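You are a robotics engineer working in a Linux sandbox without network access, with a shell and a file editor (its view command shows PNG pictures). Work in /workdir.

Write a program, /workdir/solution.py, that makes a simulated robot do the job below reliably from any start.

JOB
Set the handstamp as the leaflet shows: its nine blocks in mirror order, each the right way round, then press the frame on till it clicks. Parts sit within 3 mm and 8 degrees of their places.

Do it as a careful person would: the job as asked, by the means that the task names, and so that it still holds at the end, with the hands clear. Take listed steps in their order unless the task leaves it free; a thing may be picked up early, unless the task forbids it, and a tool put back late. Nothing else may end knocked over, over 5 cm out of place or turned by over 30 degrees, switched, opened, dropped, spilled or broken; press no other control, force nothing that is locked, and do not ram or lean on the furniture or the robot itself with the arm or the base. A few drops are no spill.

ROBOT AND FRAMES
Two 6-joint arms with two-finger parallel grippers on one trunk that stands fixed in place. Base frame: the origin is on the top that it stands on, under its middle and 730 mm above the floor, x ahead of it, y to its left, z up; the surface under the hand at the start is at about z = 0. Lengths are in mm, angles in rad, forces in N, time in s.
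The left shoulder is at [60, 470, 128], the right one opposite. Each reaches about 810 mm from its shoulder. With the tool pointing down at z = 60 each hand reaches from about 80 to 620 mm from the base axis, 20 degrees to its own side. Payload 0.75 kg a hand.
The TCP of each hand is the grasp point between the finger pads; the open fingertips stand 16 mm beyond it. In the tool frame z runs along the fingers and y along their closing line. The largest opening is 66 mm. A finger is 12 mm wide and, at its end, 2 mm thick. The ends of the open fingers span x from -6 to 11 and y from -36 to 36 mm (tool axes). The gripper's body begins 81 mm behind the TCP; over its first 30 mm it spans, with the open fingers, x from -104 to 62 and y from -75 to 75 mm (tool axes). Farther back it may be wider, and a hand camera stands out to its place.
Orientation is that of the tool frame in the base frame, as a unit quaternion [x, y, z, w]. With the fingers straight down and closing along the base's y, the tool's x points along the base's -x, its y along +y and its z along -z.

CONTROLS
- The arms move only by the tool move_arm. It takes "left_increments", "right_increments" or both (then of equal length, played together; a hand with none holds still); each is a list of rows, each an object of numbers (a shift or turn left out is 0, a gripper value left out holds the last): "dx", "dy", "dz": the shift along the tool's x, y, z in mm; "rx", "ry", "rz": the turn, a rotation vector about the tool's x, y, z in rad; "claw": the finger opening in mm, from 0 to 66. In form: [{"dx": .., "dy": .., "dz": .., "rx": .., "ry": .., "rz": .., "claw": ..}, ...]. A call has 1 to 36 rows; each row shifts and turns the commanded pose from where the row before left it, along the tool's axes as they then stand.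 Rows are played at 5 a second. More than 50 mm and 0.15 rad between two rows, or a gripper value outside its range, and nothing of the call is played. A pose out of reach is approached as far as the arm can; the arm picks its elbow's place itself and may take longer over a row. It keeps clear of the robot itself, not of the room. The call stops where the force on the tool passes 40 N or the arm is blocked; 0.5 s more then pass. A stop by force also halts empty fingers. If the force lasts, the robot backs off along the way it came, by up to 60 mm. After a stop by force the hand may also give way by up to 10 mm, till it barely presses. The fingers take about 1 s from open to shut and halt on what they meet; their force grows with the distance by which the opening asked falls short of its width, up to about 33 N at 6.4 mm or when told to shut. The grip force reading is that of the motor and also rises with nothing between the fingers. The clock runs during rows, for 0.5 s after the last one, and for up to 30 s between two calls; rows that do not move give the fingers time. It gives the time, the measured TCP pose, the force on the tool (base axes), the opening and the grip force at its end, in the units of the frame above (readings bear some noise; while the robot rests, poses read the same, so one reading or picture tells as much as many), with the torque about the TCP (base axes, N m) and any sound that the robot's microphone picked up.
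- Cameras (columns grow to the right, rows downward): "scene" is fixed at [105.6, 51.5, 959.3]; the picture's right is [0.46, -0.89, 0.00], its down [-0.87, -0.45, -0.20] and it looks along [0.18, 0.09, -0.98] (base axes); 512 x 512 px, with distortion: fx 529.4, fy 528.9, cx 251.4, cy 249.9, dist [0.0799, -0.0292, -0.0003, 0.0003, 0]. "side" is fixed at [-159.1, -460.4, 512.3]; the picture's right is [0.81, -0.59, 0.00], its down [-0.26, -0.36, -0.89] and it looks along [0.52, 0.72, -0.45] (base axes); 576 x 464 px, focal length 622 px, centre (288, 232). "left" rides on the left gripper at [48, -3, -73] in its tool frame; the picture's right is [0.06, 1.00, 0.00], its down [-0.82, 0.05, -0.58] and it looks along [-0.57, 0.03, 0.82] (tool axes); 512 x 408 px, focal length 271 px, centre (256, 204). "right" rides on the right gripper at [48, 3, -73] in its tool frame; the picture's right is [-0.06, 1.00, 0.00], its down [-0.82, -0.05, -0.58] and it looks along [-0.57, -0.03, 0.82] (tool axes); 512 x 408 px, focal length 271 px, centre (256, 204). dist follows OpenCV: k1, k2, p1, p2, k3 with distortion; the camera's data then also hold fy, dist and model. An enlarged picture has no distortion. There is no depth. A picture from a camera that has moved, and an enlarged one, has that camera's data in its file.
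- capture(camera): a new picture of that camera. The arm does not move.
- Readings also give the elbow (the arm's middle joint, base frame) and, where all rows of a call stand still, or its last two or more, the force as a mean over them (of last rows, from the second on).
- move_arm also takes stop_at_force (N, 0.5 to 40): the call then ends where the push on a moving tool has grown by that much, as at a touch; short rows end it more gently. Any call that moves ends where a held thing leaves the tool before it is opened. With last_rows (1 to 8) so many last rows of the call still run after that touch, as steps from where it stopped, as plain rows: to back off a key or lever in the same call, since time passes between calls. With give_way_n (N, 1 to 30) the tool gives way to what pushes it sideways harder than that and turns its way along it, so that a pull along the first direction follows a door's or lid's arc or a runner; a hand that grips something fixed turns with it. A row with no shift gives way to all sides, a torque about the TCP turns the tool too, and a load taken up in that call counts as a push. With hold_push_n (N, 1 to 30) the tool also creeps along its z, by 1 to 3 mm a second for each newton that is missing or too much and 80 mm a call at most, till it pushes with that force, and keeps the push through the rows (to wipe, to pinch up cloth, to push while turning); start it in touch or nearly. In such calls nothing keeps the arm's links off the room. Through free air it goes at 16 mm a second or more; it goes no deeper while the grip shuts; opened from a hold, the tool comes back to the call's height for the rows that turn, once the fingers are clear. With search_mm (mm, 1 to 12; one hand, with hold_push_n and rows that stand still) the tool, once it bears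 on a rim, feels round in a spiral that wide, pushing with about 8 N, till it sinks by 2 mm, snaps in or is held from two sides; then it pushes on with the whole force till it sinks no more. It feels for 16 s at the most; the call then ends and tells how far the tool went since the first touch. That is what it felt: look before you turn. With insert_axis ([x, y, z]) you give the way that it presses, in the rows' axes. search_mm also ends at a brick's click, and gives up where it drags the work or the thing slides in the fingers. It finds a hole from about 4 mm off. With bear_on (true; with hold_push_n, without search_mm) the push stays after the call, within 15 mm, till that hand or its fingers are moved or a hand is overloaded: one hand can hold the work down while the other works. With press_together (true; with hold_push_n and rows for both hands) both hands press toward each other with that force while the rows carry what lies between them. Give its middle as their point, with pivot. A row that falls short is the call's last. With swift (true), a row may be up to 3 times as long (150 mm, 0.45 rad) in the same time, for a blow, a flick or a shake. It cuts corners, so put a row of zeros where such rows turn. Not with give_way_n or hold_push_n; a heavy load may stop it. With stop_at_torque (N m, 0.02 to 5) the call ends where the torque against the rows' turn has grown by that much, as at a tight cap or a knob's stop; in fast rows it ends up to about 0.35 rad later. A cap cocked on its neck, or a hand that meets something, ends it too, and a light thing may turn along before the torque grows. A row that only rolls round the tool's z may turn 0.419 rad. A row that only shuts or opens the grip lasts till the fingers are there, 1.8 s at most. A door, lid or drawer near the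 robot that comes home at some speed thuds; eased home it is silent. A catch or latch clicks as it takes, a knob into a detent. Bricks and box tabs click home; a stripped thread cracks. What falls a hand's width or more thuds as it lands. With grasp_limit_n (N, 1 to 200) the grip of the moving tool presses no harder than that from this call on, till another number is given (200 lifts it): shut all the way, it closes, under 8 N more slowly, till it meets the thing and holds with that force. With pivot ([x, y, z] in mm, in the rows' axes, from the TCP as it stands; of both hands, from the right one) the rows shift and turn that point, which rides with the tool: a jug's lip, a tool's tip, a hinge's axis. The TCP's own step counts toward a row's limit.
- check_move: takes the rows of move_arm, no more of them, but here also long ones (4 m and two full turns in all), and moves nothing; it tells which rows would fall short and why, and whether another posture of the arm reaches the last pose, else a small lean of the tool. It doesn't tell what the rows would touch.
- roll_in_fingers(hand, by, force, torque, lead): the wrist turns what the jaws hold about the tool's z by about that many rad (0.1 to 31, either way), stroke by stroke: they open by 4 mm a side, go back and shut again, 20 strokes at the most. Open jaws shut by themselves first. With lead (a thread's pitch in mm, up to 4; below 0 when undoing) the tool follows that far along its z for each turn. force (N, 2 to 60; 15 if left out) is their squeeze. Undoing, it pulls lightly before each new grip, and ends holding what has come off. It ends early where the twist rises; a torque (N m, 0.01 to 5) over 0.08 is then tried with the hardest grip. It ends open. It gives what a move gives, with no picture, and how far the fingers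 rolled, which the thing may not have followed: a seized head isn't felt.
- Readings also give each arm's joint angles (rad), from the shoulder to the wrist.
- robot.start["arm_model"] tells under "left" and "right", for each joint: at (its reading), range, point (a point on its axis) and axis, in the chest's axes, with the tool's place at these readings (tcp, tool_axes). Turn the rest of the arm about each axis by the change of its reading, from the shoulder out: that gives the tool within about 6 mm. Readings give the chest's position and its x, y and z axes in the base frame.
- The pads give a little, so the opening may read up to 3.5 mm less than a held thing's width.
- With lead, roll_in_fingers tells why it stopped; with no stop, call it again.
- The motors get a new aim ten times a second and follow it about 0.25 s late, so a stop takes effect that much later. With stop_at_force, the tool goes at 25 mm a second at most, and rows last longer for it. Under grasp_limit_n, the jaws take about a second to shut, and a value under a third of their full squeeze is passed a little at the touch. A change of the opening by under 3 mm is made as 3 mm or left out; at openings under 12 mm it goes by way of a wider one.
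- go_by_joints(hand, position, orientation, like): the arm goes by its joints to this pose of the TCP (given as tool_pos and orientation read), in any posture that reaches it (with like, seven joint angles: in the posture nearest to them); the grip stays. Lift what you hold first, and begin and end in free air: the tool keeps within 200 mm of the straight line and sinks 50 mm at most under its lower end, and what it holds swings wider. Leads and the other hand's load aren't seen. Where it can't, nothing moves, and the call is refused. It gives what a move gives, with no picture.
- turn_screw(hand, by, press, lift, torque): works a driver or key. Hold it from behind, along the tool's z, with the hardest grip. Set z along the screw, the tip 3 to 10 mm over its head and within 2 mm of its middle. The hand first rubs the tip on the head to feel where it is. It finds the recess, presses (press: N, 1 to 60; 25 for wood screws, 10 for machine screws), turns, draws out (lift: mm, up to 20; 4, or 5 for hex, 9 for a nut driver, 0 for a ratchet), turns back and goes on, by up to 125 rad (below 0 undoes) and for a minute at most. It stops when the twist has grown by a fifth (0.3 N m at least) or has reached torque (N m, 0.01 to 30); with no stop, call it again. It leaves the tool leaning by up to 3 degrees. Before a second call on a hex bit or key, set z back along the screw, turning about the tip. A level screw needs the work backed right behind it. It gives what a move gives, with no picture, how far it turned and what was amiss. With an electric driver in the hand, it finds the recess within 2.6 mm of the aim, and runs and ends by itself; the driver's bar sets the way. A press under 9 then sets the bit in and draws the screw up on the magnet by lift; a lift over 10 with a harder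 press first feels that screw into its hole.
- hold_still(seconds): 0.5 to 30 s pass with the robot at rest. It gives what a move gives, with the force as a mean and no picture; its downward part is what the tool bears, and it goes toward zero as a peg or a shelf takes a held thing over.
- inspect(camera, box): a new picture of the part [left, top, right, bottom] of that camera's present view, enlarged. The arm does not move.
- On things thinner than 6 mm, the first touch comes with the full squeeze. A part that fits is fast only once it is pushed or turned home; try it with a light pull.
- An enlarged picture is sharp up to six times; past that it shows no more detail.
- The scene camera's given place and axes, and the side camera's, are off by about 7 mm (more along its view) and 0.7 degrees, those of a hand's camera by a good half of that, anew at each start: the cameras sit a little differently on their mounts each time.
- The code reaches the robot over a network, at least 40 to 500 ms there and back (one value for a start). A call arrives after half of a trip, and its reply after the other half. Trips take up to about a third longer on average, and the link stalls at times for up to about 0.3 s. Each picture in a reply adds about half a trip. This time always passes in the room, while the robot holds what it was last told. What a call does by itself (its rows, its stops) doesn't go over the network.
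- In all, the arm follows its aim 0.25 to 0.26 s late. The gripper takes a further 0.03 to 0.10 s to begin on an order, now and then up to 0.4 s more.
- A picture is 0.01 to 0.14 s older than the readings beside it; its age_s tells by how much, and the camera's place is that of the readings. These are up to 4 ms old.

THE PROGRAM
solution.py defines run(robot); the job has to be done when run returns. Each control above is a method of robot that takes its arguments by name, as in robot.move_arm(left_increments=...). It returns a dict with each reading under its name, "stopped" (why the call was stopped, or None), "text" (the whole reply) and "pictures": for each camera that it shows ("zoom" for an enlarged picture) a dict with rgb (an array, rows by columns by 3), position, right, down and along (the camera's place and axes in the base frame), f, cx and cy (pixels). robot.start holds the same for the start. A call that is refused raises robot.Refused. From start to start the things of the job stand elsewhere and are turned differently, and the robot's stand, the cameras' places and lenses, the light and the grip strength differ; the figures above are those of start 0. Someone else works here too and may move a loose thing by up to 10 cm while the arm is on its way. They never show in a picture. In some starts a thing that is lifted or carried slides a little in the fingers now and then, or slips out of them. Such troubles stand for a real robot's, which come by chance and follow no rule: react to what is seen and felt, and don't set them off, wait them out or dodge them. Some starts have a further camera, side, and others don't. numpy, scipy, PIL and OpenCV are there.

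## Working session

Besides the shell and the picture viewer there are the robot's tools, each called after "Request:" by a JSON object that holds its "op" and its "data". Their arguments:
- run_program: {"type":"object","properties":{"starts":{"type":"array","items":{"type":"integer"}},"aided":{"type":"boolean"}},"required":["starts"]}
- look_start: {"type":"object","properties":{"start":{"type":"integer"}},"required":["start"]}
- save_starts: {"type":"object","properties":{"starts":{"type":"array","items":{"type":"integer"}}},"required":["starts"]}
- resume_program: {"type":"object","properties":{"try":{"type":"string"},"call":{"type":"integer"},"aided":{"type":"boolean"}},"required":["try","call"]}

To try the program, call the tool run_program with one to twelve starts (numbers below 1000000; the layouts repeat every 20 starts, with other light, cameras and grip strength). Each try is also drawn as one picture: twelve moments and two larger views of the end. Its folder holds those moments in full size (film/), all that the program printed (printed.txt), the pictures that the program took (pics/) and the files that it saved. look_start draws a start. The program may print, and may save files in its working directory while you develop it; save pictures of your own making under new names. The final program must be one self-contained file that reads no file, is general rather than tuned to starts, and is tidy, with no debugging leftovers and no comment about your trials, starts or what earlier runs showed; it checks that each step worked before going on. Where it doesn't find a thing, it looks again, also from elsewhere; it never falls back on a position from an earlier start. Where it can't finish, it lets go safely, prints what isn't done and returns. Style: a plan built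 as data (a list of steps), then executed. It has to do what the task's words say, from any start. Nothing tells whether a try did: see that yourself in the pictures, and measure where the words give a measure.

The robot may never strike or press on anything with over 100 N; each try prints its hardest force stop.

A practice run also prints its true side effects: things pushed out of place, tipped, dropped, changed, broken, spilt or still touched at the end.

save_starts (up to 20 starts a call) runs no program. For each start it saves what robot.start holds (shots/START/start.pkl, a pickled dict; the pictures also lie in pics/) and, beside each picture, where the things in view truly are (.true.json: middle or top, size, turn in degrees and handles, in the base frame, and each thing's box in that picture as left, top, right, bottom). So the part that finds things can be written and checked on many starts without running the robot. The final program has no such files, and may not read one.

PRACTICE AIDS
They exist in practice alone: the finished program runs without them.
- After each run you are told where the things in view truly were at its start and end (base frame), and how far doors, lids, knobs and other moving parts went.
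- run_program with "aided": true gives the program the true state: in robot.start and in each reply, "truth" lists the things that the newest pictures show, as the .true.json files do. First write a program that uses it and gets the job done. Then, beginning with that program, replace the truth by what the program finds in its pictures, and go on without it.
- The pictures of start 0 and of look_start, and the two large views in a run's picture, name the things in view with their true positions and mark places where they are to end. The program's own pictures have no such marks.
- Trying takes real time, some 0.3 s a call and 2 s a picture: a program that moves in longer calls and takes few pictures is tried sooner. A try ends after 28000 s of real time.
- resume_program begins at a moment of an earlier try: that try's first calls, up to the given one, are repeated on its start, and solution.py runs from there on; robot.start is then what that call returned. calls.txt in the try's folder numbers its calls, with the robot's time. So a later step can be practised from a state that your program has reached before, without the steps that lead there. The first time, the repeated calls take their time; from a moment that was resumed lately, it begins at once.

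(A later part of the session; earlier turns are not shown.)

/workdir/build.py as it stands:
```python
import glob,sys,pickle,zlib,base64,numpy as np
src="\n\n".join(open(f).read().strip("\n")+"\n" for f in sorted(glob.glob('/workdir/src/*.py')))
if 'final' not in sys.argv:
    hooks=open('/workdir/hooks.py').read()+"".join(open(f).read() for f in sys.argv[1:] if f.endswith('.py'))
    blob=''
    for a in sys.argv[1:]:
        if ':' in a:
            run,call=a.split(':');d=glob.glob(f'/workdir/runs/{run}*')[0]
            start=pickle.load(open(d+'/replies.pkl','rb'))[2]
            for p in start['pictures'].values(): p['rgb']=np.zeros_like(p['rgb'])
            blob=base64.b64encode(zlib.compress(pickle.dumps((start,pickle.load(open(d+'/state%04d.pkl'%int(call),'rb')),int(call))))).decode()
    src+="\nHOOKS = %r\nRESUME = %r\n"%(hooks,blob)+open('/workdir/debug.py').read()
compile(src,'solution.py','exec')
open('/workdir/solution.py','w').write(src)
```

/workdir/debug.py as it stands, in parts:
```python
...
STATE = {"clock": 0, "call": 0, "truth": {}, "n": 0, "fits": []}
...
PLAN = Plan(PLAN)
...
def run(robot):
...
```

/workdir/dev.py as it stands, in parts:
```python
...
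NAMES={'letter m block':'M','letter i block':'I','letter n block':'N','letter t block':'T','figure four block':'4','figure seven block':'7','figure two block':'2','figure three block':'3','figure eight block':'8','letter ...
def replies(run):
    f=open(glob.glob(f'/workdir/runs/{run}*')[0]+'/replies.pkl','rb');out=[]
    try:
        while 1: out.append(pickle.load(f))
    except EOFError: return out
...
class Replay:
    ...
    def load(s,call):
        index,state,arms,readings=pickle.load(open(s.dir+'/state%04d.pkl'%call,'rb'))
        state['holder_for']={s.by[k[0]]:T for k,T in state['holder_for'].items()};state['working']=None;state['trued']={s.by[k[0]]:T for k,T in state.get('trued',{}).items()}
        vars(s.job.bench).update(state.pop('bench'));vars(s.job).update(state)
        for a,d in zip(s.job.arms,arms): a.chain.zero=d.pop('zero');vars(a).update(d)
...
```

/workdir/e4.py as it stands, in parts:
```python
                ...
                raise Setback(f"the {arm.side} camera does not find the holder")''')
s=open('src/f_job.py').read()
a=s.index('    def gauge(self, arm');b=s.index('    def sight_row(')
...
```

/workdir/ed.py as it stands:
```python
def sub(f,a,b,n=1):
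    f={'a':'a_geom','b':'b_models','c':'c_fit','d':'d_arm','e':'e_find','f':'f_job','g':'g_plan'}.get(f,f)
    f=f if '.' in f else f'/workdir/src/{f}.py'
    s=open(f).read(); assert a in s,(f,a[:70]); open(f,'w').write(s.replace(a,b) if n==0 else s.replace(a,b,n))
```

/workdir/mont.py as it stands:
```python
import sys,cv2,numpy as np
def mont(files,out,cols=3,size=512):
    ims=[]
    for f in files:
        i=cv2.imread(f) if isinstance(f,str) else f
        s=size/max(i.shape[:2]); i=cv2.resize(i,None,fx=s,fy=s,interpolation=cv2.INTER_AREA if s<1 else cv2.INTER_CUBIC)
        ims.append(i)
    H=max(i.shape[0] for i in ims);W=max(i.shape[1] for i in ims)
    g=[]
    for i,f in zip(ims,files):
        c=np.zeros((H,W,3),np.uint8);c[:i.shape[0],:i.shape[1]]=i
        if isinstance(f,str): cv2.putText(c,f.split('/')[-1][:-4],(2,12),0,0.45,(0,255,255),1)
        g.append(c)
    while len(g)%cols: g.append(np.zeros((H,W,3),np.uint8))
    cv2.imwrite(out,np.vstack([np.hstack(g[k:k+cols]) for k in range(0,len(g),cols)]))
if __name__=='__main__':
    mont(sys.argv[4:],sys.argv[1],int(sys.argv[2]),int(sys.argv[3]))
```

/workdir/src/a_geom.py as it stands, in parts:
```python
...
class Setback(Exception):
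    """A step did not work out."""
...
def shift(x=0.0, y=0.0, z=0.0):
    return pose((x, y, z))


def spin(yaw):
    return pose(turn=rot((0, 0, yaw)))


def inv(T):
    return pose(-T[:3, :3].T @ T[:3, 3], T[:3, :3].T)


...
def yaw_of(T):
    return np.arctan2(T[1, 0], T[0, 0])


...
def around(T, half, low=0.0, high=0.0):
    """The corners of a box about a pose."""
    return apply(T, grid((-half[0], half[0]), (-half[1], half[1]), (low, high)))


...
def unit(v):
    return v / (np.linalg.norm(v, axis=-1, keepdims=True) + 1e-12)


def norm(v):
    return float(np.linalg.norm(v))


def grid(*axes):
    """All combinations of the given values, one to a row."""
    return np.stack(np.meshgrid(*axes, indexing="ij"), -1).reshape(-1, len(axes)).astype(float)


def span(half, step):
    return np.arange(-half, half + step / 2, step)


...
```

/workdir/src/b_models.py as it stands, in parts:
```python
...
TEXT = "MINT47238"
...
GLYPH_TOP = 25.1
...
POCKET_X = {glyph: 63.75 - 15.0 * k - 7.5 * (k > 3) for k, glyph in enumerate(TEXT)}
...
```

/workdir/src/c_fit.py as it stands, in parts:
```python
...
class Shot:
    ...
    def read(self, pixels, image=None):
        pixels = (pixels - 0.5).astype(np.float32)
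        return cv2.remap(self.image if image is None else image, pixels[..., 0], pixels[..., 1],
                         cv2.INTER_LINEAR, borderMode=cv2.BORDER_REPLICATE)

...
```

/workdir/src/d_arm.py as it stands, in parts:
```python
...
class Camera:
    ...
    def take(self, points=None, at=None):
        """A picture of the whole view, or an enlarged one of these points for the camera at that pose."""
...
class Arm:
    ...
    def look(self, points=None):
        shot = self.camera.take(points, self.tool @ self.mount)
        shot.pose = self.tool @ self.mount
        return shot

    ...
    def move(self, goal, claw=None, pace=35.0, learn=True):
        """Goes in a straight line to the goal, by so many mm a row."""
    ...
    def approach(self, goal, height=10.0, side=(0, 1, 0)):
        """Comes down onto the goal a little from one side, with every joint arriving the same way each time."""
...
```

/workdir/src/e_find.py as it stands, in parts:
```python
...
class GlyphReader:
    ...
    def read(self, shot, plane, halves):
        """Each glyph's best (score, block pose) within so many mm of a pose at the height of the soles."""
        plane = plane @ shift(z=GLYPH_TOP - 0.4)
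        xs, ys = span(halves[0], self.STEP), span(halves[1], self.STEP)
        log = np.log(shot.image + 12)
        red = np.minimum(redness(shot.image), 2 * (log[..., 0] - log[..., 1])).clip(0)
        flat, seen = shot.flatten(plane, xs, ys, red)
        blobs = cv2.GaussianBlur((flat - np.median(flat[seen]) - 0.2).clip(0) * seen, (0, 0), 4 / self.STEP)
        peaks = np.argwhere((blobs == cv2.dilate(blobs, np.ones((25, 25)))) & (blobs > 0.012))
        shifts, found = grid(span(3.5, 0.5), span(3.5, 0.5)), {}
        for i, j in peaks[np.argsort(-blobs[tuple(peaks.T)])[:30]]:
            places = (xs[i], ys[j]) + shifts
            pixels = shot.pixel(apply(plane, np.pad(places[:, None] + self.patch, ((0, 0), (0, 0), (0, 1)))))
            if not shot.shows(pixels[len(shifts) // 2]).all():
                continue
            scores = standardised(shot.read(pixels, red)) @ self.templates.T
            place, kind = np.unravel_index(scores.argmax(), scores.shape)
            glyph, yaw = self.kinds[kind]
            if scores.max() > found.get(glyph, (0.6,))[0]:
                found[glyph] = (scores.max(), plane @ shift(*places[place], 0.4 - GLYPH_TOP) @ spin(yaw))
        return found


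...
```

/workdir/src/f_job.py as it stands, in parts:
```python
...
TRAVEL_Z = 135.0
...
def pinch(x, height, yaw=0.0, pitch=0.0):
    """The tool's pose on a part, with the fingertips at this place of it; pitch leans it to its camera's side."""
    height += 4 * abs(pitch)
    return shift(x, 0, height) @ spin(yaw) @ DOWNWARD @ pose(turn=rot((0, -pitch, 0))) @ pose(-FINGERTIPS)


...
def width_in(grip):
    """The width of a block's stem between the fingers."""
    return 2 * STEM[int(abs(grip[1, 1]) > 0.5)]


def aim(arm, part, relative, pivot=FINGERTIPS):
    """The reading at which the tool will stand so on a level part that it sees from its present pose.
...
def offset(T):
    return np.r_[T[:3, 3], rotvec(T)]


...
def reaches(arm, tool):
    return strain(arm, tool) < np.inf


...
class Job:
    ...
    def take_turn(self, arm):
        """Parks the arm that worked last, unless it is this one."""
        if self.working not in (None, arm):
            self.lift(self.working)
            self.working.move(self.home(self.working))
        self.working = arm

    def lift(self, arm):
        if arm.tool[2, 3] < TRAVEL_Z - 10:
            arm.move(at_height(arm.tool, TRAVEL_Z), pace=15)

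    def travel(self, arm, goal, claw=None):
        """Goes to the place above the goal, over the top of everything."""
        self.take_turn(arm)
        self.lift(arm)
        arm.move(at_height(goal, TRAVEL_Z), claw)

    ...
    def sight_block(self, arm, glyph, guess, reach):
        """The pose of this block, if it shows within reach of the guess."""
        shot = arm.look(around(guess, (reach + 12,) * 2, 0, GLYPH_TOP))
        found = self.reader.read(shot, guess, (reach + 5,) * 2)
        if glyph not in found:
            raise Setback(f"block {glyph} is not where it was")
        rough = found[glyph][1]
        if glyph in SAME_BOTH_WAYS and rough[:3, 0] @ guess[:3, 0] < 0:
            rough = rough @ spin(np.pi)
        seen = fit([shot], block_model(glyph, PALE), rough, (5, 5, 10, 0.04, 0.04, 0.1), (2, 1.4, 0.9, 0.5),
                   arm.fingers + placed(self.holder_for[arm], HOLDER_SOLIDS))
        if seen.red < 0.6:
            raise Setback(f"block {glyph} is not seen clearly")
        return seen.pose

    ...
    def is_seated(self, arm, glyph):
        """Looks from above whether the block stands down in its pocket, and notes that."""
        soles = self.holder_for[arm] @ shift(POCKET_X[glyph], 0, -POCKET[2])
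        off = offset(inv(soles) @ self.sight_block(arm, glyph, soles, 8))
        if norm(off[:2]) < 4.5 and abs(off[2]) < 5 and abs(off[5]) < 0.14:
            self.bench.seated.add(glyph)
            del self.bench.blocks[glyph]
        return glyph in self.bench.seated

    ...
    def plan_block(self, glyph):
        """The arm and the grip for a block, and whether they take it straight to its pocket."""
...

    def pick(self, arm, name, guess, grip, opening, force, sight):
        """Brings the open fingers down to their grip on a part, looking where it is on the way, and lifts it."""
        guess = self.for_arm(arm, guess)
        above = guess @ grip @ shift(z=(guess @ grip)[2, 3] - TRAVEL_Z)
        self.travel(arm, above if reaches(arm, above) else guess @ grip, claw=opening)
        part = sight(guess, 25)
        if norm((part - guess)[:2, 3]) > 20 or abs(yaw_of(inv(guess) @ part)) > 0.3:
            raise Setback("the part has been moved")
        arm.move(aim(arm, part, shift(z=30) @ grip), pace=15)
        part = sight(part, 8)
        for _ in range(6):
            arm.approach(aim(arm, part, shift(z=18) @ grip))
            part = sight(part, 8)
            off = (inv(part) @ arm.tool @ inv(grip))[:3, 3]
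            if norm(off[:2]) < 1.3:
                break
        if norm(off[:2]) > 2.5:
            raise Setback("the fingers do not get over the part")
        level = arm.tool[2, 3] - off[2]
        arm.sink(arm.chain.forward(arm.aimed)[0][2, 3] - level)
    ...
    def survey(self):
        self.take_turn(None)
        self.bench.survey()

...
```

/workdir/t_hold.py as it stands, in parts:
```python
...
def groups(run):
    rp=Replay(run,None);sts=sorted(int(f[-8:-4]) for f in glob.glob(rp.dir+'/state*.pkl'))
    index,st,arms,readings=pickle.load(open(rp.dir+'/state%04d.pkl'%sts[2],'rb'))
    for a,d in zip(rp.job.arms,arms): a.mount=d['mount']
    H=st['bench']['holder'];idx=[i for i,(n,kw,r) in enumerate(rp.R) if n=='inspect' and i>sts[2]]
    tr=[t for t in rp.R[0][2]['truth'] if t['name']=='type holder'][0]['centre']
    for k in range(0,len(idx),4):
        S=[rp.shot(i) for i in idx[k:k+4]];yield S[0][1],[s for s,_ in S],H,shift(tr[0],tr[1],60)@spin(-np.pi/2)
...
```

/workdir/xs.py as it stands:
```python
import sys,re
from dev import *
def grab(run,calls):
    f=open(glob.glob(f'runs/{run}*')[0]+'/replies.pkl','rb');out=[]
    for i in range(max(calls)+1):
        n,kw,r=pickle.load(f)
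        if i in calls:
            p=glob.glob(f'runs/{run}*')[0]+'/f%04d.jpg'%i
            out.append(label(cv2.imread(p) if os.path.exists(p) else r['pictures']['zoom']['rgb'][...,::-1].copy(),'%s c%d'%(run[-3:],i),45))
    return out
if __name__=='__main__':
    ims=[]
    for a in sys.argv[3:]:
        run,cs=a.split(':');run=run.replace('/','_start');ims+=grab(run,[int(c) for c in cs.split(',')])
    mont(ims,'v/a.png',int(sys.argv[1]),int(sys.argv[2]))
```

View /workdir/v/a.png

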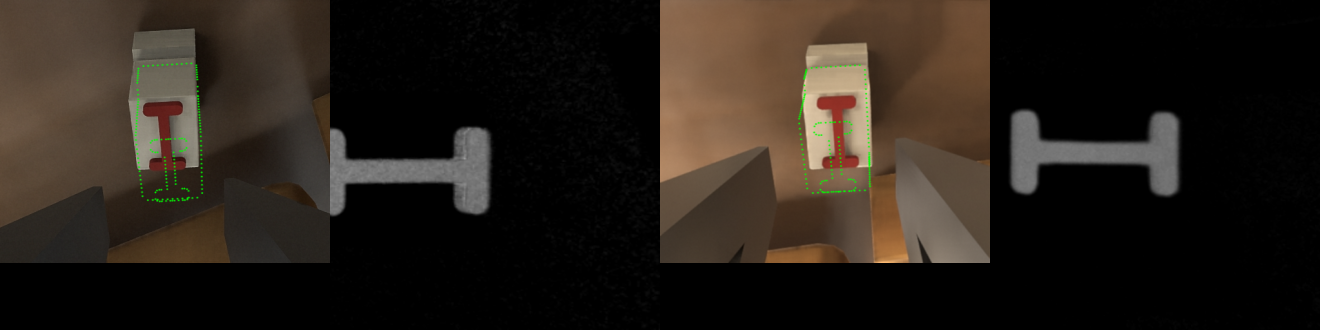

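```bash
cd /workdir && cat > e5.py <<'E'
from ed import sub
sub('e','''        xs, ys = span(halves[0], self.STEP), span(halves[1], self.STEP)
        log = np.log(shot.image + 12)''','''        xs, ys = span(halves[0] + 8, self.STEP), span(halves[1] + 8, self.STEP)
        log = np.log(shot.image + 12)''')
sub('e','''(0, 0), 4 / self.STEP)
''','''(0, 0), 4 / self.STEP,
                                 borderType=cv2.BORDER_CONSTANT)
''')
sub('e','''shifts, found = grid(span(3.5, 0.5), span(3.5, 0.5)), {}''','''shifts, found = grid(span(4, 0.5), span(4, 0.5)), {}''')
sub('f','''        shot = arm.look(around(guess, (reach + 12,) * 2, 0, GLYPH_TOP))
        found = self.reader.read(shot, guess, (reach + 5,) * 2)
        if glyph not in found:
            raise Setback(f"block {glyph} is not where it was")
''','''        for half in (reach, reach + 15):
            shot = arm.look(around(guess, (half + 12,) * 2, 0, GLYPH_TOP))
            found = self.reader.read(shot, guess, (half + 5,) * 2)
            if glyph in found:
                break
        else:
            raise Setback(f"block {glyph} is not where it was")
''')
sub('f','''        if seen.red < 0.6:
            raise Setback(f"block {glyph} is not seen clearly")''','''        if seen.red < 0.4:
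            raise Setback(f"block {glyph} is not seen clearly")''')
sub('f','''        off = offset(inv(soles) @ self.sight_block(arm, glyph, soles, 8))
        if norm(off[:2]) < 4.5 and abs(off[2]) < 5 and abs(off[5]) < 0.14:
''','''        top = shift(z=GLYPH_TOP)
        off = offset(inv(soles @ top) @ self.sight_block(arm, glyph, soles, 8) @ top)
        # One that stands higher shows farther from the camera, which is surer than its measured height.
        eye = (inv(soles @ top) @ arm.tool @ arm.mount)[:3, 3]
        shows_at = off[:2] + (off - np.r_[eye, 0, 0, 0])[:2] * off[2] / (eye[2] - off[2])
        if norm(shows_at) < 4.5 and shows_at @ unit(eye[:2]) > -2.5 and off[2] < 7 and abs(off[5]) < 0.14:
''')
s=open('src/f_job.py').read()
a=s.index('        above = guess @ grip @ shift(');b=s.index('        for _ in range(6):\n            arm.approach(aim(arm, part, shift(z=18)')
s=s[:a]+'''        part = self.look_for(arm, guess, grip, opening, sight)
        arm.move(aim(arm, part, shift(z=30) @ grip), pace=15)
        part = sight(part, 10)
'''+s[b:]
s=s.replace('''    def pick(self, arm''','''    def look_for(self, arm, guess, grip, opening, sight):
        """The pose of a part as it shows from high above its grip, or failing that from nearby."""
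        above = guess @ grip @ shift(z=(guess @ grip)[2, 3] - TRAVEL_Z)
        places = [above, guess @ grip] + [above @ shift(*aside) for aside in ((25, 0), (0, 20), (0, -20))]
        for place in [T for T in places if reaches(arm, T)][:3]:
            self.travel(arm, place, claw=opening)
            try:
                part = sight(guess, 25)
            except Setback:
                continue
            if norm((part - guess)[:2, 3]) < 22 and abs(yaw_of(inv(guess) @ part)) < 0.3:
                return part
            break
        raise Setback("the part is not where it was")

    def pick(self, arm''')
open('src/f_job.py','w').write(s)
E
python3 e5.py && python3 t_sb.py 2>&1 | head -2 | cut -c1-120; python3 st.py 022_start113 022_start114 022_start116 022_start112 022_start101 022_start100| cut -c1-150 | awk '{n=0; for(i=1;i<=NF;i++){ if($i ~ /^h[0-9]+$/ && substr($i,2)+0>5) n=1; if($i ~ /^s[0-9]+$/ && substr($i,2)+0>5) n=1 } if(n||/END|moved|does/) print}'; grep -h "sight_block . . 25" runs/022*/log.txt | sed 's/.* d \[//; s/\].*//' | awk '{print sqrt($1*$1+$2*$2)}' | sort -n | tail -4
```

```text
022_start110 {'I': (0.92, array([ 0.5, -7.5]))} {'M': 0.41, 'I': 0.47, 'N': 0.38, 'T': 0.56, '4': 0.53, '7': 0.54, '2': 
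022_start115 {'I': (0.95, array([-1. , -4.5]))} {'M': 0.4, 'I': 0.61, 'N': 0.42, 'T': 0.59, '4': 0.53, '7': 0.57, '2': 0
022_start113 879.7 c607 END real 713
  c43   pick l M      a2 h0 s7 b0.90  (0.2 13.0 p-0 0.94) (0.1 13.1 p-0 0.95) relay
  c69   pick r M      a1 h8 s3 b0.90 p0.94-0.99 (0.0 11.4 p-0 0.93) 
  c151  pick r N      a1 h6 s4 b0.91 p0.98-1.00 (0.3 11.2 p-0 0.96) 
  c194  pick l T      a1 h7 s3 b0.73 p0.93-0.99 (-0.2 13.1 p-23 0.97) c243 seat_block block T does not stand in its pocket
  c374  pick r 3      a3 h0 s7 b0.97  (-0.1 12.3 p-0 0.97) (-0.1 12.7 p-0 0.91) relay
  c482  pick r frame  a3 h5 s7 b0.74  (-34.4 1.4 p0 0.99) c526 T [ 270. -128. 64. -90. 2.] | c530 T [ 270. -128. 64. -90. 0.]
  c565  press_frame   a2 h0 s8   c588 7 [271. -90. 64. -90. 0.] | c588 heard snap
022_start114 914.5 c595 END real 745
  c108  pick r N      a1 h2 s3 b0.92 p0.91-0.99 (0.4 11.3 p0 0.94) (0.3 13.6 p0 0.91) c123 sight_pocket block N has moved in the fingers t_pocket:0.81
  c177  pick r 4      a1 h4 s3 b0.80 p0.96-1.00 (0.7 12.0 p-0 0.99) (1.0 13.7 p0 0.98) c193 sight_pocket block 4 has moved in the fingers t_pocket:0.9
  c219  pick l 7      a1 h1 s3 b0.79 p0.88-0.95 (-0.5 11.7 p0 1.00) c248 seat_block block 7 does not stand in its pocket
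  c265  pick l 2      a2 h0 s6 b0.94  (-0.6 12.0 p-0 0.97) (-0.5 13.8 p0 0.96) relay
  c431  pick l frame  a1 h8 s6 b0.79  (-49.7 1.6 p-0 0.98) (-49.8 4.5 p2 0.98) (-49.9 4.5 p7 1.00) c476 8 [220. 55. 64. -90. 2.] | c479 sight_window t
  c547  press_frame   a2 h0 s12   c573 T [220. -30. 64. -90. 0.] | c573 7 [221. 8. 64. -90. 0.] | c574 8 [221. 53. 64. -90. 0.] | c574 frame [221. -12
022_start116 1025.4 c576 END real 770
  c43   pick l M      a2 h0 s6 b0.85  (-0.2 12.8 p-0 0.90) (-0.2 12.6 p0 0.89) relay
  c272  pick l 7      a1 h7 s3 b0.87 p0.82-0.91 (0.0 12.3 p0 0.99) (0.1 14.8 p-0 0.98) c305 sight_pocket block 7 has moved in the fingers t_pocket:0.8
  c532  press_frame   a2 h0 s10   c556 3 [270. 41. 64. -90. 0.] | c557 frame [270. -9. 66. 90. 0.] | c557 heard snap
022_start112 783.3 c511 END real 640
  c143  pick l T      a1 h6 s3 b0.89 p0.92-0.99 (-0.5 12.7 p-11 0.98) 
  c335  pick r 8      a1 h11 s3 b0.91 p0.77-1.00 (0.2 11.3 p0 0.95) c393 3 [219. -10. 65. -90. 7.]
  c468  press_frame   a2 h0 s8   c492 heard snap
022_start101 914.0 c558 END real 740
  c43   pick l M      a2 h0 s7 b0.82  (0.2 13.2 p0 0.90) (0.3 14.5 p-0 0.90) relay
  c107  pick r I      a1 h5 s3 b0.91 p0.96-0.99 (-0.2 11.8 p0 1.00) (-0.2 13.2 p-0 0.99) c123 sight_pocket block I has moved in the fingers t_pocket:1
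  c152  pick r N      a1 h3 s3 b0.92 p0.96-0.99 (-0.9 11.6 p0 0.92) (-0.8 12.8 p-0 0.93) c170 sight_pocket block N has moved in the fingers t_pocket:0
  c194  pick l T      a1 h3 s3 b0.79 p0.88-0.94 (-0.0 13.8 p-11 0.98) (-0.2 16.6 p-12 0.94) c213 sight_pocket block T has moved in the fingers t_pocke
  c269  pick l 7      a2 h0 s6 b0.81  (-0.1 13.1 p0 0.76) (-0.1 12.8 p0 0.96) relay
  c370  pick l 3      a1 h2 s3 b0.81 p0.77-0.92 (-0.1 11.9 p1 0.99) (0.0 15.9 p0 0.97) c386 sight_pocket block 3 has moved in the fingers t_pocket:0.6
  c407  pick r 8      a1 h6 s4 b0.96 p0.63-1.00 (-0.3 11.8 p1 0.94) 
  c514  press_frame   a2 h0 s10   c539 heard snap
022_start100 746.6 c547 END real 655
  c386  pick r frame  a1 h11 s5 b0.80  (-33.3 3.3 p-12 1.00) (-33.4 3.1 p-8 0.99) c452 4 [270. 94. 64. -90. 2.] | c454 sight_window the frame has move
  c498  press_frame   a2 h0 s15   c523 frame [270. 91. 67. -90. 0.] | c525 4 [270. 95. 64. -90. 0.] | c528 2 [270. 126. 64. -90. 0.] | c528 heard snap
10.0189
10.8494
10.9491
11.1421
```

```bash
cd /workdir && cat > t_slide.py <<'E'
from dev import *
import re
for run in['022_start101','022_start114','022_start116']:
    L=open(f'runs/{run}/log.txt').read().split('\n');ev=[]
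    for l in L:
        m=re.search(r'c(\d+) > pick (.) (\w+)',l)
        if m: cur=m.groups()
        m=re.search(r'c(\d+)   grip 0',l)
        if m: c0=int(m.group(1))
        m=re.search(r'c(\d+) SETBACK sight_(pocket|window)',l)
        if m: ev.append((c0,int(m.group(1)),cur[1],cur[2]))
    R=[];f=open(f'runs/{run}/replies.pkl','rb')
    for i in range(ev[-1][1]+1):
        n,kw,r=pickle.load(f);r.pop('pictures',None);R.append((n,kw,r))
    for c0,c1,s,g in ev[:4]:
        side={'l':'left','r':'right'}[s];out=[]
        for n,kw,r in R[c0:min(c1,c0+9)]:
            t=[t for t in r.get('truth') or () if NAMES.get(t['name'])==g or g in t['name'].split()]
            if n=='move_arm' and t: out.append('t%.1f z%.0f d%.1f w%.1f'%(r['clock']-R[c0][2]['clock'],t[0]['centre'][2],r[side+'_tool_pos'][2]-t[0]['centre'][2],r[side+'_grip_width']))
        print(run[-3:],g,' | '.join(out))
E
python3 t_slide.py
```

```text
101 I t0.0 z23 d18.6 w14.0 | t2.5 z47 d18.9 w14.0 | t5.8 z121 d18.1 w14.0 | t11.9 z120 d19.8 w14.0
101 N t0.0 z23 d18.0 w14.0 | t2.5 z49 d17.7 w14.0 | t5.8 z121 d18.1 w14.0 | t9.9 z121 d17.9 w14.0 | t12.2 z113 d17.9 w14.0 | t14.3 z90 d19.9 w14.0
101 T t0.0 z23 d21.8 w14.0 | t2.5 z48 d21.5 w14.0 | t5.8 z118 d21.9 w14.0 | t9.1 z113 d24.3 w14.0
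101 3 t0.0 z23 d18.6 w14.0 | t2.5 z46 d17.9 w14.0 | t5.8 z118 d20.4 w14.0 | t11.1 z116 d22.5 w14.0
114 N t0.0 z23 d18.9 w13.9 | t2.5 z49 d19.4 w13.9 | t5.7 z123 d19.0 w13.9 | t10.3 z117 d23.1 w13.9
114 4 t0.0 z23 d18.6 w13.9 | t2.5 z50 d19.0 w13.9 | t5.7 z123 d19.3 w13.9 | t10.0 z116 d23.1 w13.9
114 frame t0.0 z15 d12.9 w34.8 | t2.5 z37 d13.7 w34.8 | t6.5 z119 d13.3 w34.8 | t9.7 z123 d13.4 w34.8
114 frame t0.0 z15 d12.9 w34.8 | t2.5 z37 d13.7 w34.8 | t6.5 z119 d13.3 w34.8 | t9.7 z123 d13.4 w34.8
116 7 t0.0 z23 d17.1 w14.0 | t2.6 z55 d16.9 w14.0 | t5.9 z126 d16.3 w14.0 | t8.5 z117 d16.8 w14.0 | t11.1 z108 d16.1 w14.0 | t13.4 z92 d16.6 w14.0
```

```bash
cd /workdir && cat > drop.py <<'E'
def drop_test(job, glyph):
    rng = np.random.default_rng(ord(glyph) + int(abs(job.bench.holder[1, 3])))
    arm, grip, direct = job.plan_block(glyph)
    job.pick(arm, glyph, job.bench.blocks[glyph], grip, width_in(grip) + 8, 20, lambda guess, reach: job.sight_block(arm, glyph, guess, reach))
    job.lift(arm); here = arm.tool; goal = job.holder_for[arm] @ shift(POCKET_X[glyph]); t = 1.0 if glyph in "N7" else rng.uniform(0.1, 0.8)
    mid = shift(*((goal - here)[:2, 3] * t)) @ here
    if reaches(arm, mid): arm.move(mid)
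    far = shift(*(unit((goal - here)[:2, 3]) * 30 * (t < 1)), -20 * (t == 1)) @ arm.tool
    arm.move(far if reaches(arm, far) else arm.tool, claw=19, pace=8); job.load = None; arm.grip(30)
    name = [k for k, v in NAMES.items() if v == glyph][0]; job.take_turn(None); job.bench.camera.take()
    now = STATE["truth"][name]; log("DROP", glyph, round(t, 2), now)
    for arm in sorted(job.arms, key=lambda a: norm(a.chain.shoulder - now[:3])):
        T = shift(now[0], now[1], 0) @ spin(rng.uniform(-1, 1) - np.pi / 2) @ pinch(0, 0)
        if reaches(arm, T @ shift(z=-60)):
            job.travel(arm, T, claw=23); arm.look(around(shift(*now[:3]), (37, 37), -12, 12)); log("LOOK", glyph, arm.side); break
    job.survey()
Job.drop_test = drop_test
PLAN[3:] = [("drop " + g, drop_test, g) for g in TEXT] + [("end", Job.survey)]
TRIES = 1
E
python3 build.py drop.py
```

```text
(no output)
```

Request:
{"op": "run_program", "data": {"starts": [109,116], "aided": true}}

```text
start 109: the program ran to its end; ended at 524 s after 378 calls; force stops 0; side effects: none; picture: runs/023_start109/film.png
truly, at the start (base frame, mm): letter m block middle [325.0, 167.0, 23.0], turned -166.0 degrees; letter i block middle [338.0, -114.0, 23.0], turned 180.0 degrees; letter n block middle [205.0, -160.0, 23.0], turned -102.0 degrees; letter t block middle [205.0, 195.0, 23.0], turned -99.0 degrees; figure four block middle [323.0, -176.0, 23.0], turned 72.0 degrees; figure seven block middle [205.0, 140.0, 23.0], turned -84.0 degrees; figure two block middle [279.0, 313.0, 23.0], turned -38.0 degrees; figure three block middle [261.0, 119.0, 23.0], turned 108.0 degrees; figure eight block middle [227.0, -216.0, 23.0], turned -2.0 degrees; retaining frame middle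 [378.0, 15.0, 15.0], turned -77.0 degrees; handstamp leaflet middle [537.0, 65.0, 133.0], turned -92.0 degrees; type holder middle [220.0, -10.0, 40.0], turned -90.0 degrees; type board middle [280.0, -10.0, 27.0], turned -90.0 degrees; letter k block middle [270.0, -270.0, 23.0], turned -96.0 degrees; figure six block middle [205.0, -270.0, 23.0], turned -83.0 degrees; letter a block middle [205.0, 250.0, 23.0], turned -76.0 degrees
truly, at the end (base frame, mm): letter m block middle [270.0, 43.0, 23.0], turned -165.0 degrees; letter i block middle [305.0, -103.0, 23.0], turned -179.0 degrees; letter n block middle [221.0, -34.0, 67.0], turned 90.0 degrees; letter t block middle [129.0, 118.0, 9.0], turned -2.0 degrees; figure four block middle [282.0, -111.0, 23.0], turned 72.0 degrees; figure seven block middle [218.0, -1.0, 67.0], turned -49.0 degrees; figure two block middle [286.0, 261.0, 16.0], turned 135.0 degrees; figure three block middle [259.0, 122.0, 23.0], turned 109.0 degrees; figure eight block middle [225.0, -138.0, 23.0], turned -2.0 degrees; retaining frame middle [378.0, 15.0, 15.0], turned -77.0 degrees; letter k block middle [270.0, -270.0, 23.0], turned -96.0 degrees; figure six block middle [205.0, -270.0, 23.0], turned -83.0 degrees; letter a block middle [205.0, 250.0, 23.0], turned -76.0 degrees; tasting tray middle [295.0, 835.0, 14.0], turned -90.0 degrees
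The stamp is set and its frame has clicked on.

start 116: the program ran to its end; ended at 659 s after 401 calls; force stops 0; side effects: none; picture: runs/023_start116/film.png
truly, at the start (base frame, mm): letter m block middle [373.0, 186.0, 23.0], turned 129.0 degrees; letter i block middle [317.0, -102.0, 23.0], turned 122.0 degrees; letter n block middle [255.0, -160.0, 23.0], turned -102.0 degrees; letter t block middle [255.0, 195.0, 23.0], turned -99.0 degrees; figure four block middle [340.0, -219.0, 23.0], turned 140.0 degrees; figure seven block middle [255.0, 140.0, 23.0], turned -84.0 degrees; figure two block middle [292.0, 238.0, 23.0], turned -135.0 degrees; figure three block middle [347.0, 32.0, 23.0], turned 46.0 degrees; figure eight block middle [263.0, -191.0, 23.0], turned 16.0 degrees; retaining frame middle [409.0, -68.0, 15.0], turned 85.0 degrees; type holder middle [270.0, -10.0, 40.0], turned -90.0 degrees; letter k block middle [320.0, -270.0, 23.0], turned -96.0 degrees; figure six block middle [255.0, -270.0, 23.0], turned -83.0 degrees; type board middle [330.0, -10.0, 27.0], turned -90.0 degrees; letter a block middle [255.0, 250.0, 23.0], turned -76.0 degrees; handstamp leaflet middle [615.0, -66.0, 133.0], turned -89.0 degrees
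truly, at the end (base frame, mm): letter m block middle [356.0, 154.0, 23.0], turned 129.0 degrees; letter i block middle [361.0, -30.0, 16.0], turned -114.0 degrees; letter n block middle [283.0, -22.0, 67.0], turned -4.0 degrees; letter t block middle [340.0, 87.0, 19.0], turned -130.0 degrees; figure four block middle [317.0, -148.0, 23.0], turned 139.0 degrees; figure seven block middle [238.0, -42.0, 16.0], turned -39.0 degrees; figure two block middle [285.0, 171.0, 23.0], turned -135.0 degrees; figure three block middle [305.0, 37.0, 23.0], turned 45.0 degrees; figure eight block middle [263.0, -6.0, 74.0], turned 13.0 degrees; retaining frame middle [409.0, -68.0, 15.0], turned 85.0 degrees; letter k block middle [320.0, -270.0, 23.0], turned -96.0 degrees; figure six block middle [255.0, -270.0, 23.0], turned -83.0 degrees; letter a block middle [255.0, 250.0, 23.0], turned -76.0 degrees; tasting tray middle [345.0, 835.0, 14.0], turned -90.0 degrees
The stamp is set and its frame has clicked on.
```

```bash
cd /workdir && grep -h "DROP" runs/023*/log.txt; python3 - <<'E'
import re,subprocess
a=[]
for s in('109','116'):
    L=open(f'runs/023_start{s}/log.txt').read();tilt={m[0]:float(m[1].split()[-1]) for m in re.findall(r'DROP (\w) \S+ \[(.*?)\]',L)}
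    a.append(f'023/{s}:'+','.join(c for c,g in re.findall(r'c(\d+) LOOK (\w)',L) if tilt[g]>5))
print(a);subprocess.run(['python3','xs.py','5','320']+a)
E
```

```text
  94.0 c60 DROP M 0.52 [ 270.   43.   23. -165.    0.]
 145.3 c95 DROP I 0.24 [ 305. -103.   23. -179.    0.]
 199.1 c131 DROP N 1.0 [221. -34.  67.  90.  94.]
 251.6 c166 DROP T 0.45 [129. 118.   9.  -2.  98.]
 288.9 c198 DROP 4 0.39 [ 282. -111.   23.   72.    0.]
 347.5 c236 DROP 7 1.0 [218.  -1.  67.  48.  90.]
 391.9 c271 DROP 2 0.13 [286. 261.  16. 140.  90.]
 448.9 c308 DROP 3 0.75 [259. 122.  23. 109.   0.]
 497.2 c343 DROP 8 0.28 [ 225. -138.   23.   -2.    0.]
 112.3 c68 DROP M 0.13 [356. 154.  23. 129.   0.]
 170.6 c103 DROP I 0.4 [ 361.  -30.   16. -167.   90.]
 218.3 c136 DROP N 1.0 [283. -22.  67.  -1.  90.]
 297.6 c182 DROP T 0.52 [ 340.   87.   19. -130.   98.]
 359.3 c217 DROP 4 0.33 [ 317. -148.   23.  139.    0.]
 427.2 c255 DROP 7 1.0 [238. -42.  16. -41.  90.]
 501.1 c295 DROP 2 0.32 [ 285.  171.   23. -135.    0.]
 562.1 c331 DROP 3 0.51 [305.  37.  23.  45.   0.]
 620.5 c366 DROP 8 0.76 [263.  -6.  74.  13.   0.]
['023/109:133,238,273', '023/116:139,184,258']
```

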